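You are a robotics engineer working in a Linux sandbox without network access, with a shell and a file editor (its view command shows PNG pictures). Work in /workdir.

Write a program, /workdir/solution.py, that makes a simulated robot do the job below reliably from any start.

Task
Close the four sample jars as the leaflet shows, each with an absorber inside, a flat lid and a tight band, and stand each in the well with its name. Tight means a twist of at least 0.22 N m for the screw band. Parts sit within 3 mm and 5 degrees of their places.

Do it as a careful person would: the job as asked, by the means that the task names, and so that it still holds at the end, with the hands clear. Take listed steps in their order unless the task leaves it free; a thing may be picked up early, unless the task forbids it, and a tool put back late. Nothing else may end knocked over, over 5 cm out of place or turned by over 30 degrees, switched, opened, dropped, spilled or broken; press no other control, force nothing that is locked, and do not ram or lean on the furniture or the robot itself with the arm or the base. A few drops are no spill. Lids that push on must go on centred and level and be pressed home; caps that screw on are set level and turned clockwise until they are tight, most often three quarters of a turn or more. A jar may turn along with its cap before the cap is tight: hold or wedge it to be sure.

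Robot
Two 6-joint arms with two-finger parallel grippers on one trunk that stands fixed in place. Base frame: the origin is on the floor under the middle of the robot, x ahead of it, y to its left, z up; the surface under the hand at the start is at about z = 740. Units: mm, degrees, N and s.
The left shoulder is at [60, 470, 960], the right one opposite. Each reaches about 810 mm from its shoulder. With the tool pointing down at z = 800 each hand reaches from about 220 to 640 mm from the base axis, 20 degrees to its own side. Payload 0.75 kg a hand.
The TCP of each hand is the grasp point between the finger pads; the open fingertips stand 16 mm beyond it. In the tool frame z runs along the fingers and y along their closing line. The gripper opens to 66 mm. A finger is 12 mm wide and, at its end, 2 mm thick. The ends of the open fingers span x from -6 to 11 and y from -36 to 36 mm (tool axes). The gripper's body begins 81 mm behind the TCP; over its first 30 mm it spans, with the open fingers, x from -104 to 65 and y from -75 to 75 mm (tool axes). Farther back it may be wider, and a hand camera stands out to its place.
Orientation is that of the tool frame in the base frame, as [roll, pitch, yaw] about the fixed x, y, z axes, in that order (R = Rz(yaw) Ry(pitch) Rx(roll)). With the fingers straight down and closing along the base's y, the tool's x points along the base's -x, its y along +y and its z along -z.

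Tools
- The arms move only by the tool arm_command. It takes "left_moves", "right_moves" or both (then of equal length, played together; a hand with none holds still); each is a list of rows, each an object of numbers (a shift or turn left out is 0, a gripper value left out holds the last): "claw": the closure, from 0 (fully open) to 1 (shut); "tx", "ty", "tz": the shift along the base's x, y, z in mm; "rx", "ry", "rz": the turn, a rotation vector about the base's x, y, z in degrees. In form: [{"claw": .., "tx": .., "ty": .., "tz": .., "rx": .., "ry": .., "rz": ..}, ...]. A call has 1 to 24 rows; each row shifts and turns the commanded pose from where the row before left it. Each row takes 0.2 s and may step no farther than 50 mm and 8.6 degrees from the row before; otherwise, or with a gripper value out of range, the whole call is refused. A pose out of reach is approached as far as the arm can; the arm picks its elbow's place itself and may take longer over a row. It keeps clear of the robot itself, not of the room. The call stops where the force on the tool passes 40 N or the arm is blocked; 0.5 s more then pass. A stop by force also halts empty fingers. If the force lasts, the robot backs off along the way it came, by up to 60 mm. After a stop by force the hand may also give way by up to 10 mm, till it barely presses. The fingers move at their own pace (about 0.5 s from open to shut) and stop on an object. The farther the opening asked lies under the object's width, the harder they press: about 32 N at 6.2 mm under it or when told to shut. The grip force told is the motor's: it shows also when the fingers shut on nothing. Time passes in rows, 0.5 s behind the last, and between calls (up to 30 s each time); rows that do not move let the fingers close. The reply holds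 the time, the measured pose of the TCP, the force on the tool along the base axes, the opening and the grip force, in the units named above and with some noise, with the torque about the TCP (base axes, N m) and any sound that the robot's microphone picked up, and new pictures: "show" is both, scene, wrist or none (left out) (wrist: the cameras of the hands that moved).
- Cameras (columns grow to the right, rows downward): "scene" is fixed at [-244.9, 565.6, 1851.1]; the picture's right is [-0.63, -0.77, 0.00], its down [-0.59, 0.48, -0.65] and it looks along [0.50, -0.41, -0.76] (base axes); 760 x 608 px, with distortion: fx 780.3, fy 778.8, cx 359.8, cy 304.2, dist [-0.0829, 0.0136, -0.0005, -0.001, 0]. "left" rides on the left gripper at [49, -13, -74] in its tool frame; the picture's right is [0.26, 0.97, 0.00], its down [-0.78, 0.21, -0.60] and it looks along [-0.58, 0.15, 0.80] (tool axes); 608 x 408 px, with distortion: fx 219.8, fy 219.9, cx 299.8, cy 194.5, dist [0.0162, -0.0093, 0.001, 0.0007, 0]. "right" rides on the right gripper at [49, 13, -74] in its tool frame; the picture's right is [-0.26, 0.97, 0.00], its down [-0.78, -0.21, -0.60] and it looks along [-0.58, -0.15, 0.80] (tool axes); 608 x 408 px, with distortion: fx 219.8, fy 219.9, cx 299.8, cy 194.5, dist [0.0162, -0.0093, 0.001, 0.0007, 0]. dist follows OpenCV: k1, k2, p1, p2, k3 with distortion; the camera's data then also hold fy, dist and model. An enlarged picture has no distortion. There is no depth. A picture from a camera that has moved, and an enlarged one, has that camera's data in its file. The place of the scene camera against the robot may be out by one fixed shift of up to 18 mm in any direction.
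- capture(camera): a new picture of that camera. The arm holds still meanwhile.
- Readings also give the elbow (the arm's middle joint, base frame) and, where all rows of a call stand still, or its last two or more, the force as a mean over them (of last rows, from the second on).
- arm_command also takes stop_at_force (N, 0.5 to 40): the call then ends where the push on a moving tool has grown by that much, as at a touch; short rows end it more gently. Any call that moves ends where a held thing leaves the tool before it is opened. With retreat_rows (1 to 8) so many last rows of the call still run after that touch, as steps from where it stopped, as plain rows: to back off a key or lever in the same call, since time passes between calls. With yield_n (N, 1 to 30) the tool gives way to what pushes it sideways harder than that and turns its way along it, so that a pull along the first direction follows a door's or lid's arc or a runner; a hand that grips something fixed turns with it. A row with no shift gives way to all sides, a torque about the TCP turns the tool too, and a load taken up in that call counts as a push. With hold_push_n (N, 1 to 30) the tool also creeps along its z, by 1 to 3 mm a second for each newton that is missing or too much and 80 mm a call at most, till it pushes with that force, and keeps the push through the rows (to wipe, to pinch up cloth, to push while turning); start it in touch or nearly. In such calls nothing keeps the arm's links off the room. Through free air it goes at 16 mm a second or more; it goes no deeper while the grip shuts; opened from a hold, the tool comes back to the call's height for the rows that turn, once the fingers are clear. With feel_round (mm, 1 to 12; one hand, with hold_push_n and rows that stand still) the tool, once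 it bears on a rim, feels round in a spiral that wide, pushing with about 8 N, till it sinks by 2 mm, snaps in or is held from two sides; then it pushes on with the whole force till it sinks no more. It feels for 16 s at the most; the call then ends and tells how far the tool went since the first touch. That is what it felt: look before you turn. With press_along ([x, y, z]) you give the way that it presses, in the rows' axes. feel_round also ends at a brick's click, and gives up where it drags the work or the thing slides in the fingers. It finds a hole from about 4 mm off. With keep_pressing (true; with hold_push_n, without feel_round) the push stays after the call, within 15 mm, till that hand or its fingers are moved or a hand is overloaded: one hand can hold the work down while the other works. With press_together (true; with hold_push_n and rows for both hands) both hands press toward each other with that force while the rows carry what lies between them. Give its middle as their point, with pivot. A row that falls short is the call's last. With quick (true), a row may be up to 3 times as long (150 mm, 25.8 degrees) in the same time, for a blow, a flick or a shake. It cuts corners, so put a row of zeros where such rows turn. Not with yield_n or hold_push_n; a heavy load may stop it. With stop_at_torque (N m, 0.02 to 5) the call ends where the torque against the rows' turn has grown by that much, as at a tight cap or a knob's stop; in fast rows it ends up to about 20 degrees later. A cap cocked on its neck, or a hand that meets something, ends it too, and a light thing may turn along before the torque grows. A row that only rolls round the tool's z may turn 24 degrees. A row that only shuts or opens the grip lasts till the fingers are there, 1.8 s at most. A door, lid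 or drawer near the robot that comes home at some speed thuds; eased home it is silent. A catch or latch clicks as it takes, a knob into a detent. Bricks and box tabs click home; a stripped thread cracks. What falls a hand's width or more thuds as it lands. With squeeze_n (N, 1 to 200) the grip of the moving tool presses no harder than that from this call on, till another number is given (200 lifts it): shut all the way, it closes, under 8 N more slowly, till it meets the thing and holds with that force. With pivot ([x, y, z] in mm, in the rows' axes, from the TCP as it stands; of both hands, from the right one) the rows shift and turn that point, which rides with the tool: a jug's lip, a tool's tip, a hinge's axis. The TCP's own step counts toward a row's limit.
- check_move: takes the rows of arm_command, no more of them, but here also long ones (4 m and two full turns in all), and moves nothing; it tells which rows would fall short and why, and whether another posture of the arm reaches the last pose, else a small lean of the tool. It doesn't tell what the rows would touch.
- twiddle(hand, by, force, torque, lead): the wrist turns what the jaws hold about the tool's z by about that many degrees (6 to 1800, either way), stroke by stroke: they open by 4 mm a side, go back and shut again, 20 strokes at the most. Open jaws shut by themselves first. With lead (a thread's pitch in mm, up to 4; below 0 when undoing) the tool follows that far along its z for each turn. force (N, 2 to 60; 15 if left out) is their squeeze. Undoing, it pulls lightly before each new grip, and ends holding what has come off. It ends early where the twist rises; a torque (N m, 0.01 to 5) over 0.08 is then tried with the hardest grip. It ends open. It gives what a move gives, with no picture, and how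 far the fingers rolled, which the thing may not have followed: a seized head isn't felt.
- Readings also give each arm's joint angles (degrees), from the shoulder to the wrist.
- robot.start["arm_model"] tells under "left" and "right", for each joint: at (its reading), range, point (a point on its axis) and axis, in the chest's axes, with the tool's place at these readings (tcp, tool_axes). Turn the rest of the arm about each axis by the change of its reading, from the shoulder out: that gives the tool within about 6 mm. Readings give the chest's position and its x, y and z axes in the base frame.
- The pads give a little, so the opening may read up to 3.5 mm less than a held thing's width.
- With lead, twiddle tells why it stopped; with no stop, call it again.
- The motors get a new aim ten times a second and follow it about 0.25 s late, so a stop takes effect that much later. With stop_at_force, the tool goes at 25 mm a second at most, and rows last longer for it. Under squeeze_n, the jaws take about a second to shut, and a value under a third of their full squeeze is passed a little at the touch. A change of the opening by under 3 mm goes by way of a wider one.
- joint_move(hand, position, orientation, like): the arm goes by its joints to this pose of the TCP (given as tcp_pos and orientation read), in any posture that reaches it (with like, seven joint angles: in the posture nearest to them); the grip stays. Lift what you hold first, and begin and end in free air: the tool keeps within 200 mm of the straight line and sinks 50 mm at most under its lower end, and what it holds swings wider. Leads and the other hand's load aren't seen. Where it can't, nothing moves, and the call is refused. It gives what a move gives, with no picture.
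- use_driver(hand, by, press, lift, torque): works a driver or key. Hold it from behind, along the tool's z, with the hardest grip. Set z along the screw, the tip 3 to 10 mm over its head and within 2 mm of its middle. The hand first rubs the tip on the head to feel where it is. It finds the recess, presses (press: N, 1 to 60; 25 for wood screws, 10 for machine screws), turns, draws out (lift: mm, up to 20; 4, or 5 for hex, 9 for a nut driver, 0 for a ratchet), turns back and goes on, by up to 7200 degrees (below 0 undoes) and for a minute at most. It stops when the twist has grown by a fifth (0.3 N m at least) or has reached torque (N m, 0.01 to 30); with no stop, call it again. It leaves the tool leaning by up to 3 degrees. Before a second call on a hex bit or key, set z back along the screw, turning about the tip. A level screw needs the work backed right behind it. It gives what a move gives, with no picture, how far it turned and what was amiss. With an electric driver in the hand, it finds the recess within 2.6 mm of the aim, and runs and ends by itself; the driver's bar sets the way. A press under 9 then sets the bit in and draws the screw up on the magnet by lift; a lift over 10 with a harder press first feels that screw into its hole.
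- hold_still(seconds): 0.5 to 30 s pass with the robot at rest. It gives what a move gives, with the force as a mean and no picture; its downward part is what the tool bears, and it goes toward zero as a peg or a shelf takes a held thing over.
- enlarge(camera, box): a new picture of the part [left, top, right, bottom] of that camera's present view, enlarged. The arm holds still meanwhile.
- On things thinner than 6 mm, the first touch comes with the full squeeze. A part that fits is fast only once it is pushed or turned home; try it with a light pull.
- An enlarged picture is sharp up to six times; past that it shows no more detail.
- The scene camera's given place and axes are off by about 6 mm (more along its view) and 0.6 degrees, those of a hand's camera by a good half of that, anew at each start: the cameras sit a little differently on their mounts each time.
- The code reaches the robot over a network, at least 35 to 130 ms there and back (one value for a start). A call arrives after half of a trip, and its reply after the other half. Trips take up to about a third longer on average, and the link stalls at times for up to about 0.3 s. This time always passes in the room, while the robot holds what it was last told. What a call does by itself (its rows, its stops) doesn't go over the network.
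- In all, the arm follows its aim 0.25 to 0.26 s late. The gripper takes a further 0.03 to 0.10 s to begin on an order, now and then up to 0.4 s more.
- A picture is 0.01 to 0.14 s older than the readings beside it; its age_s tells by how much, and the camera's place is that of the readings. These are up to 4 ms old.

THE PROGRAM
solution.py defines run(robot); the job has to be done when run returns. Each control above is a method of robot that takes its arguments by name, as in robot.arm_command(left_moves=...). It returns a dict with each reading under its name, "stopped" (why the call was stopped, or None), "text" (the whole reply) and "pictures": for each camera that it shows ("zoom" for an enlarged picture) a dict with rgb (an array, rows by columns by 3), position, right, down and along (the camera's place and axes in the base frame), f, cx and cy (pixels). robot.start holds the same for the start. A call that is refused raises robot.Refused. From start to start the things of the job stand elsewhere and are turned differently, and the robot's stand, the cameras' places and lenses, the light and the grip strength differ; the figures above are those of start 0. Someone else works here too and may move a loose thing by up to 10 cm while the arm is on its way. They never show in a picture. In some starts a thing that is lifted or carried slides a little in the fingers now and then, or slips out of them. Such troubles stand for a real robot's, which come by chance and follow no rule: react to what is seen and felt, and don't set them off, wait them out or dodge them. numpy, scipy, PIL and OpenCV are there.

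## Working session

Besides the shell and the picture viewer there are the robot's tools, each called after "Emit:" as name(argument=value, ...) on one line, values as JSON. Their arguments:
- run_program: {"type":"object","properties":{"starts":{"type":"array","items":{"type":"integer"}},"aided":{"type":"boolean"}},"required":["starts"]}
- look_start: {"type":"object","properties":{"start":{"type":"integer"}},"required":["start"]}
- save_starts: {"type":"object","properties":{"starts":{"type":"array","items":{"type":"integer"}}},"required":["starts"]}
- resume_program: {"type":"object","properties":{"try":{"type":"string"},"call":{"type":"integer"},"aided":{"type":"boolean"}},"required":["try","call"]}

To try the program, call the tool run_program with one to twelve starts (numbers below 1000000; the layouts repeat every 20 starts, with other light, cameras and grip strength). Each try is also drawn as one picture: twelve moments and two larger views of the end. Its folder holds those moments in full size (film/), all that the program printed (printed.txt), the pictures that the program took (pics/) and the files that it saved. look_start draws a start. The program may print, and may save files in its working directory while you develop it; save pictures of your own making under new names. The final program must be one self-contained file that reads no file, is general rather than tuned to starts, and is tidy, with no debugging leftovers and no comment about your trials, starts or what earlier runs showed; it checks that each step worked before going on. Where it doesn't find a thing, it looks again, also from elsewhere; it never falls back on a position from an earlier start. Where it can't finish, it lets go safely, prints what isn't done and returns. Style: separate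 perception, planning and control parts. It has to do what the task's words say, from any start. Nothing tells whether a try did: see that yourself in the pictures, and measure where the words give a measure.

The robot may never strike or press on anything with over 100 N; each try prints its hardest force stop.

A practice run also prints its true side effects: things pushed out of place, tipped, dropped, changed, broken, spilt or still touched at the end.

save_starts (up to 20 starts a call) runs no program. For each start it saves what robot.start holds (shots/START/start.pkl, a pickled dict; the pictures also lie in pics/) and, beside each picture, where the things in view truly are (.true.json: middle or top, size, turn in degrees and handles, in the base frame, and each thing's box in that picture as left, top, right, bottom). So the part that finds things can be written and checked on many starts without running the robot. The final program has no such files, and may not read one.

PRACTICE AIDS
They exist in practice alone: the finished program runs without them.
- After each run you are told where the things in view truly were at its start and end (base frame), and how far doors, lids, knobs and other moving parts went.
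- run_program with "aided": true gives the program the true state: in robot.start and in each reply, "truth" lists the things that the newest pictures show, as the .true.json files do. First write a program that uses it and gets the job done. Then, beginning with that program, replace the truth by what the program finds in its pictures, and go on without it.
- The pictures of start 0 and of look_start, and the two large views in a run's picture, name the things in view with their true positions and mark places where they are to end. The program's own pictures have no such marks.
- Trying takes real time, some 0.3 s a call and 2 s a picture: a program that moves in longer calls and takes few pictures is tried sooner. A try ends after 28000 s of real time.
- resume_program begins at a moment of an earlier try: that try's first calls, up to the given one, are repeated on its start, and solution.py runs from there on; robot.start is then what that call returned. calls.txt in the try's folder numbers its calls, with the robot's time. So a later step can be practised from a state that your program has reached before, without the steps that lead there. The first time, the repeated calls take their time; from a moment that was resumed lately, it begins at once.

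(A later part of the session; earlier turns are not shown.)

```bash
cd /workdir; cat src/g_job.py
```

```text
RELEASE_Z = {"jar": SEATED["jar"], "sachet": 806.0, "lid": SEATED["lid"] + 6.0, "band": 825.0}
TIGHT = 0.36  # N m as read, which includes the wrist's own friction


class Missing(Setback):
    """A thing was looked for everywhere in vain."""


def sits_well(thing, kind):
    """Whether what tops a well is of this kind and lies level at its height."""
    return thing is not None and thing.kind == kind and thing.tilt < 3.5 and thing.position[2] < SEATED[kind] + 3.5


class Job:
    """The leaflet's steps, each with its check."""

    def __init__(self, robot):
        self.scout = Scout(robot)

    def attempt(self, step, *arguments, tries=4):
        """Run a step until it goes through; tells whether it did."""
        for _ in range(tries):
            try:
                step(*arguments)
                return True
            except Setback as setback:
                print(f"Setback: {setback}.")
                self.recover()
                if isinstance(setback, Missing):
                    break
        return False

    def recover(self):
        """Get the working hand empty and into free air."""
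        arm = self.scout.arms[self.scout.active or "left"]
        for _ in range(3):
            try:
                if arm.held and arm.width > GRIPS[arm.held.kind].widths[0]:
                    arm.rise(30.0)
                    self.put_aside(arm)
                else:
                    arm.held = None
                    arm.grip(OPEN)
                    arm.rise(40.0)
                return
            except Setback as setback:
                print(f"Setback: {setback}.")

    # ---- picking up and putting down

    def choose(self, arm, kind, name, goal):
        """A loose thing of this kind, seen from close by, that is easy to take to goal."""
        scout = self.scout
        searches = [([arm.hand], (0, 0)), (HANDS, (-35, 30)), (HANDS, (30, -35))]
        while scout.known(kind, name) or searches:
            if not scout.known(kind, name):
                scout.survey(*searches.pop(0))
            options = [(min(plan_grasp(arm.body, scout.relief([thing.position, goal]), thing, goal)[0], 30)
                        + 20 * max(0, 0.85 - thing.quality), thing) for thing in scout.known(kind, name)]
            seen = options and scout.inspect(arm, cheapest(options)[1])
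            if seen:
                return seen
        raise Missing(f"no {kind} is to be found")

    def pick(self, arm, thing, goal):
        scout, grip = self.scout, GRIPS[thing.kind]
        relief = scout.relief([thing.position, goal])
        T = need(plan_grasp(arm.body, relief, thing, goal), f"no way to grasp the {thing.kind}")
        if abs(arm.width - grip.opening) > 3:
            arm.grip(grip.opening)
        arm.travel(shifted(T, hover_height(thing) * thing.axis), scout.relief())
        seen = refit(arm.look(thing.position, 45.0), thing, (3, 3, 1.5), 0.3 if thing.tilt < 8 else 2.0)
        if seen is None:
            raise Setback(f"the {thing.kind} is no longer where it was")
        T = shifted(T, seen.position - thing.position)
        arm.slide(T, step=4.0, learn=False)
        arm.settle()
        arm.trim(np.zeros(3), T[:3, 3], within=1.0, tries=2)
        if not grip.widths[0] < arm.grip(0.0, squeeze_n=grip.squeeze) < grip.widths[1]:
            raise Setback(f"the fingers missed the {thing.kind}")
        arm.held = seen.at(inv(arm.pose) @ seen.pose)
        arm.held.pose[1, 3] = 0.0
        scout.loose = [old for old in scout.loose if old is not thing]
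        arm.rise(25.0)

    def check_hold(self, arm):
        """Make sure that the thing is still held, and see how it now lies in the fingers."""
        held = arm.held
        if held.kind != "sachet" and arm.width > GRIPS[held.kind].widths[0]:
            held = find_held(arm.look(apply(arm.pose, held.position), 45.0), arm.pose, held)
        if held is None or arm.width < GRIPS[held.kind].widths[0]:
            raise Setback(f"the {arm.held.kind} is not in the fingers as it should be")
        arm.held = held

    def bring_over(self, arm, goal, height):
        """Carry the held thing to height above goal; gives the tool pose for letting go at goal."""
        relief = self.scout.relief([goal])
        T = need(plan_release(arm.body, relief, arm.held, goal), f"no way to put the {arm.held.kind} down")
        arm.travel(shifted(T, height * UP), self.scout.relief())
        self.check_hold(arm)
        return levelled(T, arm.held, goal)

    def let_go(self, arm):
        width, arm.held = min(OPEN, arm.width + 9), None
        arm.grip(width)
        arm.rise(35.0)

    def put_aside(self, arm, spot=None):
        if spot is None:
            spot = need(plan_parking(arm.body, self.scout.relief(), arm.held.at(arm.pose)), "no free spot")
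        thing = arm.held.at(pose(spot))
        arm.slide(self.bring_over(arm, spot, 20.0), step=3.0, learn=False)
        self.let_go(arm)
        self.scout.note(thing, True)

    # ---- the holder

    def clear_way(self, place):
        scout = self.scout
        for _ in range(8):
            things = in_the_way(scout.table, scout.holder, place, scout.loose)
            if not things:
                return
            arm = scout.use(HAND_FOR[things[0].kind])
            seen = scout.inspect(arm, things[0])
            if seen and in_the_way(scout.table, scout.holder, place, [seen]):
                barred = corridor(scout.table, scout.holder, place, 20.0)
                spot = need(plan_parking(arm.body, scout.relief([seen.position]), seen, barred), "no free spot")
                self.pick(arm, seen, spot)
                self.put_aside(arm, spot)
        raise Setback("the holder's way is not clear")

    def fetch_holder(self):
        """Draw the holder to where both hands can work at all its wells."""
        scout = self.scout
        place = plan_working_place(scout.bodies, scout.table, scout.holder, scout.loose)
        if place is scout.holder:
            return
        for _ in range(4):
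            self.clear_way(place)
            arm = scout.use("left")
            view = scout.look(arm, (place + scout.holder)[:3, 3] / 2 - (40, 0, 0), distance=320.0)
            scout.refit_holder(view, 30.0)
            scout.take_in(view, 220.0)
            if not in_the_way(scout.table, scout.holder, place, scout.loose):
                break
        scout.look_at_holder(arm)
        shift = (place - scout.holder)[:3, 3]
        T = need(plan_drag(arm.body, scout.relief(holder=False), scout.holder, shift), "no way to grasp the holder")
        arm.grip(52.0)
        arm.travel(shifted(T, 25 * UP), scout.relief())
        arm.slide(T, step=4.0, learn=False)
        if not 27 < arm.grip(0.0, squeeze_n=200) < 37:
            raise Setback("the fingers missed the holder")
        arm.slide(shifted(T, shift), step=6.0, learn=False)
        scout.holder = place
        arm.grip(50.0)
        arm.rise(35.0)
        scout.look_at_holder(arm)
        if reach_cost(scout.bodies, scout.holder) > reach_cost(scout.bodies, place) + 2.5:
            raise Setback("the holder is not yet in reach")

    def return_holder(self):
        scout, arm = self.scout, self.scout.use("left")
        for _ in range(6):
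            scout.look_at_holder(arm)
            if norm((scout.holder - scout.home)[:2, 3]) < 22:
                return
            relief = scout.relief()
            start, end = need(plan_push(arm.body, relief, scout.holder, scout.home), "no way to push the holder")
            arm.travel(start, relief)
            arm.slide(end, step=5.0, learn=False)
            way = (end - start)[:3, 3]
            arm.slide(shifted(end, -8 * unit(way)), learn=False)
            arm.rise(30.0)
            scout.set_holder(shifted(scout.holder, way - 10 * unit(way)))
        raise Setback("the holder is not back in its place")

    # ---- the leaflet's steps

    def stand_jar(self, name):
        scout, arm = self.scout, self.scout.use("left")
        goal = np.r_[well(scout.holder, name)[:2], RELEASE_Z["jar"]]
        jar = scout.stacks[name].pop("jar", None) or self.choose(arm, "jar", name, goal)
        self.pick(arm, jar, goal)
        T = self.bring_over(arm, goal, 32.0)
        arm.slide(shifted(T, 25 * UP), step=3.0)
        self.insert(arm, name)
        scout.stacks[name]["jar"] = arm.held.at(pose(goal))
        self.let_go(arm)
        if not sits_well(scout.examine(arm, name, ["jar"]), "jar"):
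            raise Setback(f"the {name} jar does not stand in its well")

    def insert(self, arm, name):
        """Let the held jar down into its well from just above it."""
        scout = self.scout
        for _ in range(4):
            self.check_hold(arm)
            view = arm.look()
            view.hide(apply(arm.pose, arm.held.hull()), 1.5)
            fit = scout.refit_holder(view, 10.0)
            mouth = well(fit.pose if fit else scout.holder, name)
            foot, top = apply(arm.held.pose, [0, 0, -arm.held.below]), arm.pose
            if not arm.sink(foot, mouth - 4 * UP):
                arm.feel_round(3.0)
            depth = mouth[2] - apply(arm.pose, foot)[2]
            if depth > 3:
                if arm.aim_known:
                    arm.slide(shifted(arm.pose, (depth - 16.5) * UP), step=2.0, learn=False)
                if mouth[2] - apply(arm.pose, foot)[2] > 12:
                    return
            arm.rise(max(depth, 0) + 12.0)
            arm.slide(levelled(top, arm.held, mouth + (arm.held.below + 7) * UP), step=4.0)
        raise Setback(f"the {name} jar does not go into its well")

    def drop_on(self, arm, thing, goal):
        """Fetch a sachet, lid or band and let it go at goal, just over its jar."""
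        self.pick(arm, thing, goal)
        T = self.bring_over(arm, goal, 25.0 if thing.kind == "sachet" else 14.0)
        arm.slide(T, step=3.0)
        arm.settle()
        arm.trim(carried_frame(arm.held)[:3, 3], goal, within=0.4 if thing.kind == "band" else 0.8)
        self.let_go(arm)

    def add_sachet(self, name):
        scout, arm = self.scout, self.scout.use("left")
        goal = np.r_[scout.stacks[name]["jar"].position[:2], RELEASE_Z["sachet"]]
        self.drop_on(arm, self.choose(arm, "sachet", None, goal), goal)
        area = covered_filling(scout.look_in(arm, name, -8), scout.stacks[name]["jar"])
        print("area", area)
        if area < 150:
            raise Setback(f"no sachet lies in the {name} jar")

    def cover(self, name, kind, under):
        """Lay a lid on a jar, or a band on its lid; one that lies askew is taken up and laid on anew."""
        scout, arm = self.scout, self.scout.use("right")
        stack = scout.stacks[name]
        for _ in range(4):
            top = scout.examine(arm, name, [kind, under])
            if sits_well(top, kind):
                return
            if top is None or under not in stack:
                raise Setback(f"the {name} jar is not ready for its {kind}")
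            goal = np.r_[stack[under].position[:2], RELEASE_Z[kind]]
            self.drop_on(arm, stack.pop(kind, None) or self.choose(arm, kind, None, goal), goal)
        raise Setback(f"the {kind} does not sit level on the {name} jar")

    def add_lid(self, name):
        self.cover(name, "lid", "jar")

    def add_band(self, name):
        self.cover(name, "band", "lid")

    def tighten(self, name):
        """Turn the band clockwise, pressing the jar onto the well's floor so that it holds against the twist."""
        scout, arm = self.scout, self.scout.use("left")
        turned = 0.0
        band = scout.examine(arm, name, ["band"])
        for _ in range(4):
            if band is None:
                break
            T = pose(band.position + 7 * UP, tool_axes(bearing(arm.body, band.position)) @ rot_z(-135))
            arm.travel(shifted(T, 22 * UP), scout.relief())
            band = refit(arm.look(band.position, 45.0), band, (3, 3, 3), 0.3)
            if band is None:
                break
            T = pose(band.position + 7 * UP, T[:3, :3])
            arm.slide(T, step=4.0, learn=False)
            arm.settle()
            arm.trim(np.zeros(3), T[:3, 3], within=0.6, tries=3)
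            if not 56.3 < arm.grip(0.0, squeeze_n=200) < 60.5:
                raise Setback("the fingers missed the band")
            depth, torques = 0.0, []
            while arm.q[5] > -125 and min(torques[-2:] if len(torques) > 1 else [0]) < TIGHT:
                wanted, angle = (6.0, 40.0) if turned < 350 else (19.0, 20.0)
                if wanted != depth:
                    arm.press(wanted - depth)
                    depth = wanted
                torques.append(arm.roll(angle, angle / 5))
                turned += angle
            print(name, turned, np.round(torques, 2), arm.force)
            arm.press(-depth - 2)
            arm.grip(OPEN)
            arm.aim_known = False
            arm.rise(30.0)
            if min(torques[-2:]) >= TIGHT:
                return
        raise Setback(f"the band on the {name} jar is not tight")

    def work(self):
        """Do the job; gives what is left undone."""
        scout = self.scout
        if not (self.attempt(scout.calibrate, tries=2) and self.attempt(scout.survey, tries=2)):
            return ["everything: the holder was not found"]
        self.attempt(self.fetch_holder)
        undone = {}
        for step, hand, words in ((self.stand_jar, "left", "is not in its well"), (self.add_sachet, "left", "has no absorber"),
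                                  (self.add_lid, "right", "has no lid"), (self.add_band, "right", "has no band"),
                                  (self.tighten, "left", "is not tight")):
            shoulder = scout.arms[hand].chain.shoulder
            self.attempt(lambda: scout.look_at_holder(scout.use(hand)))
            for name in sorted(WELLS, key=lambda name: -norm(well(scout.holder, name) - shoulder)):
                if name not in undone and not self.attempt(step, name):
                    undone[name] = f"the {name} jar {words}"
        if not self.attempt(self.return_holder):
            undone["holder"] = "the holder is not back in its place"
        return list(undone.values())


def run(robot):
    job = Job(robot)
    undone = job.work()
    for hand in HANDS:
        job.attempt(job.scout.rest, hand)
    print("Not done: " + "; ".join(undone) + "." if undone else "All four jars are closed and stand in their wells.")
```

```bash
cd /workdir; cat src/e_control.py src/f_scout.py
```

```text
# ========================================================================= control

# How far the aim must lead each joint to turn it down (row 0) or up (row 1) against friction and
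# sag, with the wrist 500 mm out, and what each further mm adds.
LEAD = np.array([[-0.13, -2.62, -0.8, -0.15, -0.08, -0.2], [0.13, -0.2, -0.28, 0.15, 0.28, 0.27]])
LEAD_GROWTH = np.array([[0, -0.0043, -0.0004, 0, 0, 0], [0, -0.0013, -0.002, 0, 0, 0]])


class Setback(Exception):
    """Something went wrong that another try may mend."""


class Arm:
    """One arm. Poses given to it and told by it are true poses in the base frame."""

    def __init__(self, robot, hand, body):
        self.robot, self.hand, self.body, self.chain = robot, hand, body, body.chain
        self.bias, self.way = np.zeros(6), np.zeros(6, int)
        self.read(robot.start)
        self.aim, self.aim_known = self.read_pose, False
        self.held = None  # the thing between the fingers, in the tool frame

    def read(self, reply):
        self.read_pose = pose(reply[self.hand + "_tcp_pos"], from_rpy(reply[self.hand + "_orientation"]))
        self.q = self.chain.inverse(self.read_pose)
        self.width = reply[self.hand + "_width"]
        self.force = np.array(reply[self.hand + "_ft_force"])
        self.torque = np.array(reply[self.hand + "_ft_torque"])
        self.reply = reply

    def call(self, control, **arguments):
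        try:
            return getattr(self.robot, control)(**arguments)
        except self.robot.Refused as refusal:
            raise Setback(f"{control} was refused: {refusal}") from None

    @property
    def pose(self):
        return self.body.tool(self.q)

    def leads(self, q):
        wrist = apply(self.chain.forward(q), self.chain.wrist_in_tool) - self.chain.shoulder
        return LEAD + LEAD_GROWTH * (norm(wrist[:2]) - 500) + self.bias

    def reset_aim(self):
        """Set the robot's commanded pose outright, which rows alone only shift. In free air only."""
        self.aim = self.chain.forward(self.q + self.leads(self.q).mean(0))
        self.read(self.call("joint_move", hand=self.hand, position=self.aim[:3, 3].tolist(),
                            orientation=to_rpy(self.aim[:3, :3]).tolist(), like=np.insert(self.q, 2, 0).tolist()))
        self.aim_known = True

    def send(self, aims, width=None, rest=0, **options):
        """Play a list of aims (poses as read), then rest rows."""
        rows, last = [], self.aim
        for aim in aims:
            shift, turn = aim[:3, 3] - last[:3, 3], rotvec(aim[:3, :3] @ last[:3, :3].T)
            parts = int(max(norm(shift) / 48, norm(turn) / 8.4)) + 1
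            step = np.r_[shift, turn] / parts
            rows += [dict(zip(("tx", "ty", "tz", "rx", "ry", "rz"), step.tolist())) for _ in range(parts)]
            last = aim
        rows += [{"tz": 0.0} for _ in range(rest)]
        if width is not None:
            rows[0]["claw"] = float(np.clip(1 - width / OPEN, 0, 1))
        for first in range(0, len(rows), 24):
            self.read(self.call("arm_command", **{self.hand + "_moves": rows[first:first + 24]}, **options))
            if self.reply["stopped"]:
                self.aim, self.aim_known = self.read_pose, False
                raise Setback(f"the {self.hand} arm stopped: {self.reply['stopped']}")
        self.aim = last

    def follow(self, path, learn=True):
        """Take the joints along path, the aim leading each by its friction."""
        path = np.vstack([self.q, path])
        aims, stands = [], self.q.copy()
        for k in range(1, len(path)):
            ahead = path[min(k + 1, len(path) - 1)] - stands
            moves = np.abs(ahead) > 0.04
            self.way = np.where(moves, np.sign(ahead), self.way).astype(int)
            stands = np.where(moves, path[k], stands)
            down, up = self.leads(path[k])
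            aims.append(self.chain.forward(path[k] + (up + down) / 2 + self.way * (up - down) / 2))
        self.send(aims, rest=1)
        if learn:
            self.bias += 0.25 * np.clip(path[-1] - self.q, -0.5, 0.5)

    @staticmethod
    def eased(rows):
        """Fractions of the way for each row, slow at both ends."""
        speeds = np.minimum(1.0, np.minimum(np.arange(1, rows + 3), np.arange(rows + 2, 0, -1)) / 3.0)
        return np.cumsum(speeds) / speeds.sum()

    def move(self, target, step=35.0):
        """Go to target through free air by the joints, about step mm a row."""
        if not self.aim_known:
            self.reset_aim()
        goal = self.body.joints(target)
        rows = max(norm(target[:3, 3] - self.pose[:3, 3]) / step, np.abs(goal - self.q).max() / 7.0)
        self.follow([self.q + f * (goal - self.q) for f in self.eased(int(rows) + 1)])

    def slide(self, target, step=8.0, learn=True):
        """Go to target in a straight line, about step mm a row. learn: nothing is touched on the way."""
        now = self.pose
        shift, turn = target[:3, 3] - now[:3, 3], rotvec(target[:3, :3] @ now[:3, :3].T)
        fractions = self.eased(int(max(norm(shift) / step, norm(turn) / 5.0)) + 1)
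        self.follow([self.body.joints(pose(now[:3, 3] + f * shift, rot(f * turn) @ now[:3, :3])) for f in fractions], learn)

    def rise(self, height):
        """Draw the hand straight up from whatever it is at."""
        if self.aim_known:
            self.slide(drawn_in(self.body, shifted(self.pose, height * UP), 598.0), learn=False)
        else:
            self.send([shifted(self.aim, height * UP * k / 8) for k in range(1, 9)], rest=1)
            self.reset_aim()

    def travel(self, goal, relief):
        """Go to goal over everything on the table."""
        solid = np.vstack([hand_points(self.width)] + ([self.held.hull()] if self.held else []))
        route = plan_route(self.body, relief, self.pose, goal, solid)
        if not self.aim_known:
            self.reset_aim()
        if norm((route[0] - self.pose)[:3, 3]) > 4:
            self.slide(route[0], step=20.0)
        for T in route[1:]:
            self.move(T)
        if route[-1] is not goal:
            self.slide(goal, step=15.0)

    def creep(self, change):
        """Add change to the joints' aims in rows so short that the arm does not shake."""
        down, up = self.leads(self.q)
        way = np.where(change != 0, np.sign(change), self.way).astype(int)
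        start = self.chain.inverse(self.aim)
        change = change + 0.4 * (way - self.way) * (up - down)
        rows = int(norm(self.chain.forward(start + change)[:3, 3] - self.aim[:3, 3]) / 0.5) + 1
        self.way = way
        self.send([self.chain.forward(start + change * k / rows) for k in range(1, rows + 1)])

    def slopes(self, point):
        """How far a point of the tool moves for a degree of each joint."""
        return np.transpose([apply(self.body.tool(self.q + turn), point) for turn in np.eye(6) * 0.01]
                            - apply(self.pose, point)) / 0.01

    def settle(self):
        """Take the lead off the shoulder, so that friction holds it while other joints move."""
        if self.way[1]:
            self.send([self.chain.forward(self.chain.inverse(self.aim) - [0, 0.8 * self.way[1], 0, 0, 0, 0])])
            self.way[1] = 0

    def trim(self, point, goal, within=0.5, tries=6):
        """Bring a point of the tool over goal, with the first joint and the wrist."""
        for _ in range(tries):
            error = (goal - apply(self.pose, point))[:2]
            if norm(error) < within:
                break
            slopes, change = self.slopes(point)[:2, [0, 4]], np.zeros(6)
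            turns = np.linalg.solve(slopes.T @ slopes + 0.3 * np.eye(2), slopes.T @ error)
            change[[0, 4]] = 0.8 * turns * (np.abs(turns) * np.linalg.norm(slopes, axis=0) > 0.6 * within)
            self.creep(change)

    def sink(self, point, goal, within=0.45):
        """Let a point of the tool down to goal in short steps, keeping it over goal. False if it is held up."""
        lag = 0.0
        while lag < 5:
            height = apply(self.pose, point)[2] - goal[2]
            if height < 0.5:
                return True
            self.trim(point, goal, within, tries=3)
            step = min(height + 0.3, 2.0)
            change = self.body.joints(shifted(self.pose, -step * UP)) - self.q
            self.creep(change * (np.abs(change) > 0.02))
            lag = max(0.0, lag + step - height + apply(self.pose, point)[2] - goal[2])
        return False

    def feel_round(self, width):
        """Press down and feel in a spiral for the way in."""
        self.read(self.call("arm_command", **{self.hand + "_moves": [{"tz": 0.0}] * 4}, hold_push_n=6,
                            feel_round=width, press_along=(-UP).tolist()))
        self.aim, self.aim_known = self.read_pose, False

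    def press(self, depth):
        """Set the aim so much deeper (or less deep) in what the hand bears on."""
        self.send([shifted(self.aim, -depth * UP * k / 4) for k in range(1, 5)], rest=1)

    def roll(self, angle, step=8.0):
        """Turn the last joint alone, clockwise as seen from above; gives the torque against it."""
        rows = math.ceil(abs(angle) / step)
        self.send([self.aim @ pose(R=rot_z(angle * k / rows)) for k in range(1, rows + 1)])
        return self.torque[2]

    def grip(self, width, **options):
        self.send([], width=width, rest=1, **options)
        return self.width

    def look(self, target=None, half=None):
        """A picture from the hand's camera; with a target, one enlarged to half mm round it."""
        lens, camera = self.body.lens, self.body.camera(self.q)
        if half is None:
            reply = self.call("capture", camera=self.hand)
        else:
            local = apply(inv(camera), target)
            size = np.minimum(half * lens.focal[0] / max(local[2], 30.0) * lens.size / lens.size[1], lens.size / 2 - 1)
            middle = np.clip(lens.project(local), size, lens.size - 1 - size)
            reply = self.call("enlarge", camera=self.hand, box=np.r_[middle - size, middle + size].astype(int).tolist())
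        picture = next(iter(reply["pictures"].values()))
        view = View(picture, self.body.camera(self.q) @ inv(self.read_pose @ self.body.stated_mount) @ stated_camera(picture))
        for hull in finger_hulls(self.width):
            view.hide(apply(self.pose, hull), 1.0)
        return view


# ============================================================================= job

HAND_FOR = {"jar": "left", "sachet": "left", "lid": "right", "band": "right"}
SURVEY = {"left": [(310, 90), (600, 110), (600, 410), (440, 410), (290, 410)],
          "right": [(290, -290), (440, -110), (600, -290), (440, -340)]}


def need(option, trouble):
    """The choice of a (cost, choice) pair, if there is a usable one."""
    if not np.isfinite(option[0]):
        raise Setback(trouble)
    return option[1]


class Scout:
    """Knows where things are, and takes the hands' cameras to look."""

    def __init__(self, robot):
        self.arms = {hand: Arm(robot, hand, Body(robot.start, hand)) for hand in HANDS}
        self.bodies = {hand: arm.body for hand, arm in self.arms.items()}
        self.table, self.holder, self.home = Table(), None, None
        self.loose, self.stacks = [], {name: {} for name in WELLS}
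        self.active = None

    def relief(self, leave_out=(), holder=True):
        """The heights of all, bar the things that stand at these points."""
        things = self.loose + [thing for stack in self.stacks.values() for thing in stack.values()]
        things = [thing for thing in things if all(thing.apart(point) > 10 for point in leave_out)]
        return Relief(self.table, self.holder if holder else None, things)

    def use(self, hand):
        """That arm, with the other one out of its way."""
        if self.active not in (None, hand):
            self.rest(self.active)
        self.active = hand
        return self.arms[hand]

    def rest(self, hand):
        arm = self.arms[hand]
        arm.travel(pose(arm.chain.shoulder * [0, 1, 0] + [330, 0, 1000], tool_axes(0)), self.relief())

    def look(self, arm, target, half=None, distance=180.0, lean=0.0, turn=0.0):
        relief, heading = self.relief(), bearing(arm.body, target) + turn
        arm.travel(need(plan_view(arm.body, relief, target, distance, lean, heading), "no place to look from"), relief)
        return arm.look(target, half)

    def calibrate(self):
        calibration = Calibration(self.bodies)
        for hand, arm in self.arms.items():
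            self.rest(hand)
            for turn in range(0, 100, 25):
                view = arm.look(apply(arm.pose, [0, 0, TIP_Z]), 45.0)
                view.free[:] = 1
                tips = find_fingertips(view, arm.pose, arm.width)
                if tips is not None:
                    calibration.add_fingertips(hand, view, tips)
                    break
                arm.move(arm.pose @ pose((0, 0, 10), rot_z(25)))
        calibration.solve()
        near, yaws = self.search_holder(4.0).position, range(0, 360, 6)
        for hand in HANDS:
            arm, tilt = self.use(hand), 4.0
            for T in calibration_views(arm.body, np.r_[near[:2], HOLDER_Z], 6):
                arm.travel(T, self.relief())
                view = arm.look()
                fit = find_holder(view, near, 20 * tilt, yaws, tilt) or find_holder(view, near, 130.0, tilt=4.0)
                if fit:
                    calibration.add_holder(hand, arm.q, view, fit, norm((fit.position - near)[:2]) > 10 * tilt)
                    calibration.solve()
                    self.holder, tilt = calibration.holder(), 2.0
                    near, yaws = self.holder[:3, 3], calibration.places[-1][2] + np.array([-8, 0, 8])
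            if sum(sighting[0] == hand for sighting in calibration.sightings) < 4:
                raise Setback(f"the {hand} camera saw too little of the holder")
        self.home = self.holder

    def search_holder(self, tilt):
        arm = self.use("left")
        for x, y in ((480, 70), (400, 70), (540, 0), (540, 170)):
            target = np.array([x, y, HOLDER_Z])
            fit = find_holder(self.look(arm, target, distance=340.0), target, 140.0, tilt=tilt)
            if fit:
                return fit
        raise Setback("the holder is not to be seen")

    def refit_holder(self, view, radius):
        """Bring the holder's place up to date from a picture that should show it within radius."""
        for stack in self.stacks.values():
            for thing in stack.values():
                view.hide(thing.hull(), 1.5)
        fits = [fit_outline(view, HOLDER_OUTLINE, self.holder, reach, [8, 8, 2, 0.4, 0.4, 4]) for reach in (3.0, 7.0, radius)]
        fit = max(fits, key=lambda fit: fit.count)
        if fit.support < 0.7:
            fit = find_holder(view, self.holder[:3, 3], radius, azimuth(self.holder[:3, 0]) + np.arange(-24, 25, 6))
        if fit and fit.count > 60:
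            self.set_holder(pose(np.r_[fit.position[:2], HOLDER_Z], rot_z(azimuth(fit.pose[:3, 0]))))
            return fit

    def set_holder(self, holder):
        for stack in self.stacks.values():
            stack.update({kind: thing.at(holder @ inv(self.holder) @ thing.pose) for kind, thing in stack.items()})
        self.holder = holder

    def look_at_holder(self, arm):
        for turn, radius in ((0, 20.0), (40, 60.0), (-40, 120.0)):
            view = self.look(arm, self.holder[:3, 3], distance=200 + radius, turn=turn)
            if self.refit_holder(view, radius):
                return view
        raise Setback("the holder is not where it was")

    def look_in(self, arm, name, lean, turn=0.0):
        return self.look(arm, np.r_[well(self.holder, name)[:2], 800.0], 55.0, 170.0, lean, turn)

    def examine(self, arm, name, kinds):
        """What tops a well, as this hand sees it: a thing of the first of these kinds that is there, or None."""
        stack = self.stacks[name]
        for turn in (0, 45):
            view = self.look_in(arm, name, 0 if "jar" in kinds else 15, turn)
            for kind in kinds:
                stack.pop(kind, None)
                thing = find_seated(view, kind, well(self.holder, name), name)
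                if thing:
                    stack[kind] = thing
                    return thing

    def note(self, thing, sure):
        """Enter a loose thing in the list, in place of an earlier or worse sighting of it."""
        same = [old for old in self.loose if old.kind == thing.kind and old.name == thing.name
                and (thing.name or old.apart(thing.position) < 25)]
        if sure or all(old.quality < thing.quality or old.apart(thing.position) > 35 for old in same):
            self.loose = [old for old in self.loose if old not in same] + [thing]

    def may_be(self, thing):
        """Whether a loose thing can be what and where it seems to be."""
        jars = [jar for jar in self.loose if jar.kind == "jar" and thing.kind != "jar"]
        others = jars + [old for old in self.loose if thing.kind == "sachet" and old.kind != "sachet"]
        others += [stack["jar"] for stack in self.stacks.values() if stack]
        cell = self.table.cells(thing.position)
        return (self.table.heights[cell] < BOARD_Z + 15 and all(old.apart(thing.position) > 40 for old in others)
                and not self.table.hull(holder_corners(self.holder))[cell]
                and not (thing.kind == "jar" and self.stacks[thing.name])
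                and (thing.kind != "sachet" or self.table.boards[cell]))

    def take_in(self, view, radius=300.0):
        """Note all loose things that a wide picture shows."""
        x, y = view.camera[:2, 3] + (40, 0)
        found = spot_jars(view, np.array([x, y, 781.0]), radius)
        found += find_lids(view, np.array([x, y, 768.3]), radius, STANDING["lid"][:1])
        found += find_bands(view, np.array([x, y, 762.0]), radius)
        found += [mark.at(shifted(mark.pose, 8 * UP)) for mark in spot_sachets(view, np.array([x, y, 760.0]), radius)]
        for thing in found:
            if self.may_be(thing):
                self.note(thing, False)

    def survey(self, hands=HANDS, shift=(0, 0)):
        views = []
        for hand in hands:
            arm = self.use(hand)
            for point in SURVEY[hand]:
                target, side = np.r_[np.add(point, shift), 750.0], np.sign(arm.chain.shoulder[1])
                views.append(self.look(arm, target, distance=340.0, turn=-15 * side - bearing(arm.body, target)))
        if not self.table.boards.any():
            for view in views:
                self.table.add(view)
            self.table.read(self.holder)
        for view in views:
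            self.take_in(view)

    def known(self, kind, name=None):
        return [thing for thing in self.loose if thing.kind == kind and thing.name == name]

    def inspect(self, arm, thing):
        """A close look at a loose thing. If it is not there, the neighbourhood is looked over instead."""
        lean = {"jar": 0, "lid": 0, "band": 15, "sachet": 20}[thing.kind]
        facing = wrap(azimuth(-thing.pose[:3, 0]) - bearing(arm.body, thing.position)) if thing.kind == "sachet" else 0
        for turn in (0, 30):
            view = self.look(arm, thing.position, 60.0, lean=lean, turn=facing + turn)
            seen = find_near(view, thing.kind, thing.position, 30.0, thing.name)
            if seen:
                break
        self.loose = [old for old in self.loose if old is not thing]
        if seen:
            self.note(seen, True)
        else:
            self.take_in(self.look(arm, thing.position, distance=320.0))
            self.loose = [old for old in self.loose if old.kind != thing.kind or old.apart(thing.position) > 20]
        return seen
```

```bash
cd /workdir; cat src/a_geometry.py src/b_perception.py
```

```text
"""Close four sample jars as the leaflet shows and leave each in the well with its name.

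Parts of the program:
  geometry     poses and the arm's kinematic chain
  perception   finds things in pictures and fits their outlines
  calibration  learns each arm's joint offsets and camera mount from views of the holder
  planning     chooses grasps, viewpoints and a place for the holder
  control      moves an arm against its joint friction
  job          the leaflet's steps, each with its check

Units: mm, degrees, N. Poses are 4 x 4 matrices.
"""
import math
from collections import namedtuple

import cv2
import numpy as np
from scipy.optimize import least_squares

# ======================================================================== geometry

UP = np.array([0.0, 0.0, 1.0])
HANDS = ("left", "right")


def norm(v):
    return math.hypot(*v)


def unit(v):
    return np.asarray(v, float) / max(norm(v), 1e-12)


def cross(a, b):
    return np.array([a[1] * b[2] - a[2] * b[1], a[2] * b[0] - a[0] * b[2], a[0] * b[1] - a[1] * b[0]])


def rot(vector):
    """Rotation matrix of a rotation vector."""
    return cv2.Rodrigues(np.radians(np.asarray(vector, float)))[0]


def rotvec(R):
    """Rotation vector of a rotation matrix (under a half turn)."""
    v = 0.5 * np.array([R[2, 1] - R[1, 2], R[0, 2] - R[2, 0], R[1, 0] - R[0, 1]])
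    return unit(v) * np.degrees(np.arctan2(norm(v), 0.5 * (np.trace(R) - 1)))


def rot_z(angle):
    return rot([0, 0, angle])


def rot_between(a, b):
    """The smallest rotation that takes direction a to direction b."""
    return rot(unit(cross(a, b)) * angle_between(a, b))


def angle_between(a, b):
    return math.degrees(math.atan2(norm(cross(a, b)), np.dot(a, b)))


def angle_about(axis, a, b):
    """The turn about axis that takes a to b."""
    a, b = a - axis * (a @ axis), b - axis * (b @ axis)
    return math.degrees(math.atan2(cross(a, b) @ axis, a @ b))


def azimuth(v):
    return math.degrees(math.atan2(v[1], v[0]))


def wrap(angle):
    return (angle + 180.0) % 360.0 - 180.0


def orthonormal(M):
    u, _, vt = np.linalg.svd(np.asarray(M, float))
    return u @ vt


def pose(position=(0, 0, 0), R=np.eye(3)):
    T = np.eye(4)
    T[:3, :3], T[:3, 3] = R, position
    return T


def inv(T):
    return pose(-T[:3, :3].T @ T[:3, 3], T[:3, :3].T)


def apply(T, points):
    return np.asarray(points, float) @ T[:3, :3].T + T[:3, 3]


def shifted(T, shift):
    return pose(T[:3, 3] + shift, T[:3, :3])


def from_rpy(angles):
    return rot_z(angles[2]) @ rot([0, angles[1], 0]) @ rot([angles[0], 0, 0])


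def to_rpy(R):
    return np.degrees([np.arctan2(R[2, 1], R[2, 2]), -np.arcsin(R[2, 0]), np.arctan2(R[1, 0], R[0, 0])])


def tool_axes(heading, lean=0.0):
    """Fingers down, then leant so that they point toward heading; the closing line stays level."""
    return rot_z(heading) @ rot([0, -lean, 0]) @ np.diag([-1.0, 1.0, -1.0])


class Chain:
    """The six turning joints of one arm, as the robot describes them."""

    JOINTS = [0, 1, 3, 4, 5, 6]

    def __init__(self, start, hand):
        model = start["arm_model"][hand]
        chest = pose(start["chest position"], orthonormal(np.transpose(start["chest axes"])))
        self.home = np.array(model["at"])[self.JOINTS]
        self.limits = np.array(model["range"])[self.JOINTS]
        self.points = apply(chest, model["point"])[self.JOINTS]
        self.axes = np.array([unit(chest[:3, :3] @ a) for a in np.array(model["axis"])[self.JOINTS]])
        self.tool = chest @ pose(model["tcp"], orthonormal(np.transpose(model["tool_axes"])))
        self.shoulder, self.elbow, self.wrist = self.points[[1, 2, 4]]
        self.wrist_in_tool = apply(inv(self.tool), self.wrist)
        self.upper, self.fore = norm(self.elbow - self.shoulder), norm(self.wrist - self.elbow)

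    def link(self, joint, turn):
        R = rot(self.axes[joint] * turn)
        return pose(self.points[joint] - R @ self.points[joint], R)

    def forward(self, q):
        T = np.eye(4)
        for joint, turn in enumerate(q - self.home):
            T = T @ self.link(joint, turn)
        return T @ self.tool

    def span(self, T):
        """Distance from the shoulder to the wrist for the tool pose T."""
        return norm(apply(T, self.wrist_in_tool) - self.shoulder)

    def inverse(self, T):
        """Joint angles for T with the elbow up and the wrist bent down."""
        return self.solve(T @ inv(self.forward(self.solve(T))) @ T)

    def solve(self, T):
        """The same in closed form, for axes that meet exactly."""
        axes, d = self.axes, np.zeros(6)
        wrist = apply(T, self.wrist_in_tool) - self.shoulder
        d[0] = angle_about(axes[0], self.wrist - self.shoulder, wrist)
        bend = (wrist @ wrist - self.upper ** 2 - self.fore ** 2) / (2 * self.upper * self.fore)
        d[2] = np.degrees(np.arccos(np.clip(bend, -1, 1)))
        d[2] -= angle_about(axes[2], self.elbow - self.shoulder, self.wrist - self.elbow)
        d[1] = angle_about(axes[1], apply(self.link(2, d[2]), self.wrist) - self.shoulder,
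                           rot(-axes[0] * d[0]) @ wrist)
        arm = rot(axes[0] * d[0]) @ rot(axes[1] * d[1]) @ rot(axes[2] * d[2])
        rest = arm.T @ T[:3, :3] @ self.tool[:3, :3].T
        along = self.tool[:3, 2]
        forearm = unit(self.wrist - self.elbow)
        d[4] = angle_between(forearm, rest @ along) - angle_about(axes[4], forearm, along)
        d[3] = angle_about(axes[3], rot(axes[4] * d[4]) @ along, rest @ along)
        spin = (rot(axes[3] * d[3]) @ rot(axes[4] * d[4])).T @ rest
        d[5] = angle_about(axes[5], axes[4], spin @ axes[4])
        return wrap(self.home + d)


# ====================================================================== perception

TABLE_Z, BOARD_Z, HOLDER_Z, PLATFORM_Z = 740.0, 755.0, 766.0, 830.0
HOLDER_SIZE = (180.0, 190.0, 26.0)
WELL_RADIUS = 28.85
WELLS = {"tomato": (-46.0, 52.0), "spinach": (46.0, 52.0), "pumpkin": (-46.0, -36.0), "beet": (46.0, -36.0)}
LABEL_SIZE, LABEL_BELOW = (56.0, 16.0), 41.5
# The step in log red, green and blue from the holder's wood to each label.
LABEL_STEP = {"tomato": (0.15, -0.65, -0.35), "spinach": (-0.8, -0.1, -0.25),
              "pumpkin": (0.25, 0.15, -0.4), "beet": (-0.55, -0.8, 0.1)}
TIP_Z, PAD_X = 16.0, 3.5  # the fingertips' ends and the pads' middle, in the tool frame
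LIGHTER, DARKER, ANY = unit([1, 1, 1]), -unit([1, 1, 1]), np.zeros(3)


class View:
    """A picture and its camera. Points to project are given in the base frame."""

    def __init__(self, picture, camera=None):
        self.rgb = np.asarray(picture["rgb"])
        self.size = np.array(self.rgb.shape[1::-1])
        self.focal = np.array([picture["f"], picture.get("fy", picture["f"])])
        self.centre = np.array([picture["cx"], picture["cy"]])
        self.dist = np.array(picture.get("dist", np.zeros(5)), float)
        self.camera = stated_camera(picture) if camera is None else camera
        self.log = np.log(cv2.GaussianBlur(self.rgb.astype(np.float32), (0, 0), 0.7) + 10)
        self.free = np.ones(self.rgb.shape[:2], np.uint8)

    def local(self, points):
        return apply(inv(self.camera), points)

    def project(self, points):
        p = self.local(points)
        depth = np.maximum(p[..., 2], 1e-3)
        x, y = p[..., 0] / depth, p[..., 1] / depth
        if self.dist.any():
            k1, k2, p1, p2, k3 = self.dist
            r2 = np.minimum(x * x + y * y, 3.2)
            gain = 1 + r2 * (k1 + r2 * (k2 + r2 * k3))
            x, y = (x * gain + 2 * p1 * x * y + p2 * (r2 + 2 * x * x),
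                    y * gain + 2 * p2 * x * y + p1 * (r2 + 2 * y * y))
        return np.clip(np.stack([x, y], -1) * self.focal + self.centre, -1e4, 1e4)

    def scale(self, point):
        """Pixels per mm at a point."""
        return self.focal[0] / max(self.local(point)[2], 10.0)

    def sample(self, image, pixels):
        pixels = pixels.astype(np.float32)
        return cv2.remap(image, pixels[..., 0], pixels[..., 1], cv2.INTER_LINEAR, borderMode=cv2.BORDER_REPLICATE)

    def shows(self, pixels):
        """Which pixels lie in the picture and clear of the fingers."""
        inside = ((pixels > 2) & (pixels < self.size - 3)).all(-1)
        at = np.clip(np.rint(pixels).astype(int), 0, self.size - 1)
        return inside & (self.free[at[..., 1], at[..., 0]] > 0)

    def hide(self, points, margin=0.0):
        """Mark the convex hull of these points, and margin mm around it, as hidden."""
        hull = cv2.convexHull(np.rint(self.project(points)).astype(np.int32))
        cv2.fillConvexPoly(self.free, hull, 0)
        if margin:
            cv2.polylines(self.free, [hull], True, 0, int(2 * margin * self.scale(np.mean(points, 0))) + 1)

    def ground(self, centre, half, cell):
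        """The level plane through centre as a map: its points, their log colours, and which are seen."""
        steps = np.arange(-int(half / cell), int(half / cell) + 1) * cell
        points = np.stack(np.broadcast_arrays(centre[0] + steps[None], centre[1] + steps[:, None], centre[2]), -1)
        pixels = self.project(points)
        blur = np.clip(0.4 * cell * self.focal[0] / norm(centre - self.camera[:3, 3]), 0.3, 4.0)
        colours = self.sample(cv2.GaussianBlur(self.log, (0, 0), blur), pixels)
        return points, colours, self.shows(pixels) & (self.local(points)[..., 2] > 10)


def stated_camera(picture):
    return pose(picture["position"], orthonormal(np.transpose([picture[k] for k in ("right", "down", "along")])))


def chroma(colours):
    """Red against green and green against blue, from log colours."""
    return np.stack([colours[..., 0] - colours[..., 1], colours[..., 1] - colours[..., 2]], -1)


# An outline is an array with a row for each of its points: the point, the direction of the
# edge there, the direction out of the shape, and the colour step expected on the way out.

def line_outline(a, b, out, step, gap=3.0):
    a, b = np.asarray(a, float), np.asarray(b, float)
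    return np.array([np.r_[a + f * (b - a), unit(b - a), out, step]
                     for f in np.linspace(0, 1, max(2, int(norm(b - a) / gap)))])


def circle_outline(centre, radius, step, count=60):
    angles = np.arange(count) * 2 * np.pi / count
    out = np.c_[np.cos(angles), np.sin(angles), 0 * angles]
    return np.c_[np.asarray(centre) + radius * out, np.cross(UP, out), out, np.tile(step, (count, 1))]


def box_outline(centre, size, step, gap=3.0, corner=1.5):
    sides = []
    for out in np.array([[1.0, 0, 0], [-1, 0, 0], [0, 1, 0], [0, -1, 0]]):
        along = np.cross(UP, out)
        middle = np.asarray(centre) + out * (np.abs(out[:2]) @ size[:2]) / 2
        half = along * (np.abs(along[:2]) @ size[:2] / 2 - corner)
        sides.append(line_outline(middle - half, middle + half, out, step, gap))
    return np.vstack(sides)


def holder_outline():
    parts = [box_outline((0, 0, 0), HOLDER_SIZE, ANY, gap=5.0, corner=10.0)]
    for name, (x, y) in WELLS.items():
        parts.append(circle_outline((x, y, 0), WELL_RADIUS, LIGHTER))
        parts.append(box_outline((x, y - LABEL_BELOW, 0), LABEL_SIZE, -unit(LABEL_STEP[name])))
    return np.vstack(parts)


def finger_outline(width):
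    """The edges of both fingertips that the hand's camera sees against the room, in the tool frame."""
    parts = []
    for side in (-1, 1):
        def at(x, y, z):
            return np.array([x, side * (width / 2 + y), z])
        parts += [line_outline(at(0.0, 0, TIP_Z), at(7.7, 0, TIP_Z), UP, LIGHTER, 0.5),
                  line_outline(at(-2.4, 0.4, 14.5), at(-9.2, 2.2, -5), (-1, 0, 0), LIGHTER, 1.0),
                  line_outline(at(8.7, 2.7, 14.5), at(12.7, 10.8, -5), (1, side, 0), LIGHTER, 1.0)]
    return np.vstack(parts)


def finger_hulls(width):
    """Corner points round each finger, in the tool frame."""
    blade = [[-2, 0, 16.5], [9.5, 0, 16.5], [8.5, 2.1, 16.5], [-20, 0, -40], [22, 0, -40], [21, 26, -40], [-20, 26, -40]]
    root = [[x, y, z] for x in (-20, 23) for y in (0, 45) for z in (-38, -60)]
    return [(np.add(corners, [0, width / 2, 0])) * [1, side, 1] for side in (-1, 1) for corners in (blade, root)]


HOLDER_OUTLINE = holder_outline()


class Fit:
    """An outline laid on a picture: its pose, and how well the picture bears it out."""

    def __init__(self, T, information, seen, good):
        self.pose, self.information, self.seen, self.good = T, information, seen, good
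        self.position, self.axis = T[:3, 3], T[:3, 2]
        self.count = int(good.sum())
        self.support = good.sum() / max(seen.sum(), 1)


def find_edges(view, outline, T, reach):
    """Look across the outline, reach pixels each way, for the edge that each point belongs to."""
    points = apply(T, outline[:, :3])
    pixels = view.project(points)
    along = view.project(points + 0.1 * outline[:, 3:6] @ T[:3, :3].T) - pixels
    along /= np.linalg.norm(along, axis=1, keepdims=True) + 1e-9
    across = along[:, ::-1] * [1, -1]
    outward = view.project(points + 0.1 * outline[:, 6:9] @ T[:3, :3].T) - pixels
    across *= np.where((outward * across).sum(1, keepdims=True) < 0, -1, 1)
    pitch = max(0.7, reach / 14)
    offsets = np.arange(-int(reach / pitch) - 3, int(reach / pitch) + 4) * pitch
    line = pixels[:, None] + offsets[None, :, None] * across[:, None]
    profile = sum(view.sample(view.log, line + side * along[:, None]) for side in (-1.5, 0, 1.5)) / 3
    change, expected = profile[:, 2:] - profile[:, :-2], outline[:, None, 9:]
    score = np.where(expected.any(2), (change * expected).sum(2), np.linalg.norm(change, axis=2))
    before, here, after, offsets = score[:, :-2], score[:, 1:-1], score[:, 2:], offsets[2:-2]
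    peaks = np.where((here >= before) & (here >= after) & view.shows(line[:, 2:-2]), here, 0)
    best = np.arange(len(points)), np.argmax(np.minimum(peaks, 0.3 + 0.2 * peaks)
                                             * np.exp(-0.7 * (offsets / reach) ** 2), 1)
    bend = np.minimum(before[best] - 2 * here[best] + after[best], -1e-6)
    offset = offsets[best[1]] + pitch * np.clip(0.5 * (before[best] - after[best]) / bend, -0.5, 0.5)
    seen = view.shows(pixels) & (view.local(points)[:, 2] > 10)
    return pixels + offset[:, None] * across, across, np.clip((peaks[best] - 0.03) / 0.1, 0, 1) * seen, seen


def fit_outline(view, outline, guess, reach, spread, prior=None):
    """Move an outline from guess onto the picture's edges, searching reach mm at first.

    spread: how far the pose may be expected from prior (the guess if left out), as shifts
    along and turns about the base's axes.
    """
    T, prior = guess.copy(), guess if prior is None else prior
    stiffness = np.diag(0.5 / np.asarray(spread, float) ** 2)
    fine = max(1.2, 0.4 * view.scale(T[:3, 3]))  # pixels within which an edge bears the outline out
    first, last = max(reach * view.scale(T[:3, 3]), 1.7 * fine), 1.7 * fine
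    for reach in np.geomspace(first, last, int(np.log(first / last) / 0.4) + 2):
        hits, across, strength, seen = find_edges(view, outline, T, reach)
        for round_ in range(5):
            points = apply(T, outline[:, :3])
            error = ((hits - view.project(points)) * across).sum(1)
            local = view.local(points)
            depth = np.maximum(local[:, 2:], 10.0)
            slope = across * view.focal / depth
            slope = np.c_[slope, -(slope * local[:, :2]).sum(1, keepdims=True) / depth] @ view.camera[:3, :3].T
            J = np.c_[slope, np.radians(np.cross(points - T[:3, 3], slope))]
            weight = strength / (1 + (error / max(0.5 * reach * 0.72 ** round_, 0.6 * fine)) ** 2) ** 2
            weight = weight * 0.25 / max(1.0, reach / 4) ** 2
            information = J.T @ (J * weight[:, None])
            back = np.r_[prior[:3, 3] - T[:3, 3], rotvec(prior[:3, :3] @ T[:3, :3].T)]
            change = np.linalg.solve(information + stiffness, J.T @ (weight * error) + stiffness @ back)
            T = pose(T[:3, 3] + change[:3], rot(change[3:]) @ T[:3, :3])
    return Fit(T, information, seen, (np.abs(error) < fine) & (strength > 0.3))


def label_template(yaw, cell):
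    """What the four labels add to the colour of the wood round them, for a holder turned by yaw."""
    steps = np.arange(-int(110 / cell), int(110 / cell) + 1) * cell
    x, y = np.moveaxis(np.stack(np.meshgrid(steps, steps), -1) @ rot_z(yaw)[:2, :2], -1, 0)
    template = np.zeros(x.shape + (2,), np.float32)
    for name, (wx, wy) in WELLS.items():
        dx, dy = np.abs(x - wx) - LABEL_SIZE[0] / 2, np.abs(y - wy + LABEL_BELOW) - LABEL_SIZE[1] / 2
        label = (dx < 0) & (dy < 0)
        around = (dx < 8) & (dy < 10) & ~label
        colour = unit(chroma(np.array(LABEL_STEP[name])))
        template[label] += colour / label.sum()
        template[around] -= colour / around.sum()
    return template


def find_holder(view, near, radius, yaws=range(0, 360, 6), tilt=0.5):
    """The holder's top (a Fit) within radius of near, or None. tilt: the camera's likely error."""
    cell = 2.5
    points, colours, seen = view.ground(np.r_[near[:2], HOLDER_Z], radius + 112, cell)
    seen &= colours.max(2) > np.log(50)
    if seen.sum() < 500:
        return None
    tint = chroma(colours)
    tint = np.where(seen[..., None], np.clip(tint - np.median(tint[seen], 0), -0.7, 0.7), 0).astype(np.float32)
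    guesses = []
    for yaw in yaws:
        template = label_template(yaw, cell)
        _, score, _, (j, i) = cv2.minMaxLoc(cv2.matchTemplate(tint, template, cv2.TM_CCORR))
        guesses.append((score, pose(points[i + len(template) // 2, j + len(template) // 2], rot_z(yaw))))
    spread = [30, 30, 4 * tilt, tilt, tilt, 10]
    best = None
    for _, guess in sorted(guesses, key=lambda g: -g[0])[:5]:
        for reach in (5.0, 10.0):
            fit = fit_outline(view, HOLDER_OUTLINE, guess, reach, spread)
            fit = fit_outline(view, HOLDER_OUTLINE, fit.pose, 4.0, spread, guess)
            if best is None or fit.count > best.count:
                best = fit
        if best.support > 0.7 and best.count > 250:
            break
    return best if best.support > 0.5 and best.count > 150 else None


def find_fingertips(view, tool, width):
    """The point midway between the fingertips in the base frame, or None."""
    fit = fit_outline(view, finger_outline(width), tool, 12.0, [6, 6, 6, 0.01, 0.01, 0.01])
    return apply(fit.pose, [0, 0, TIP_Z]) if fit.count > 0.6 * len(fit.good) else None
```

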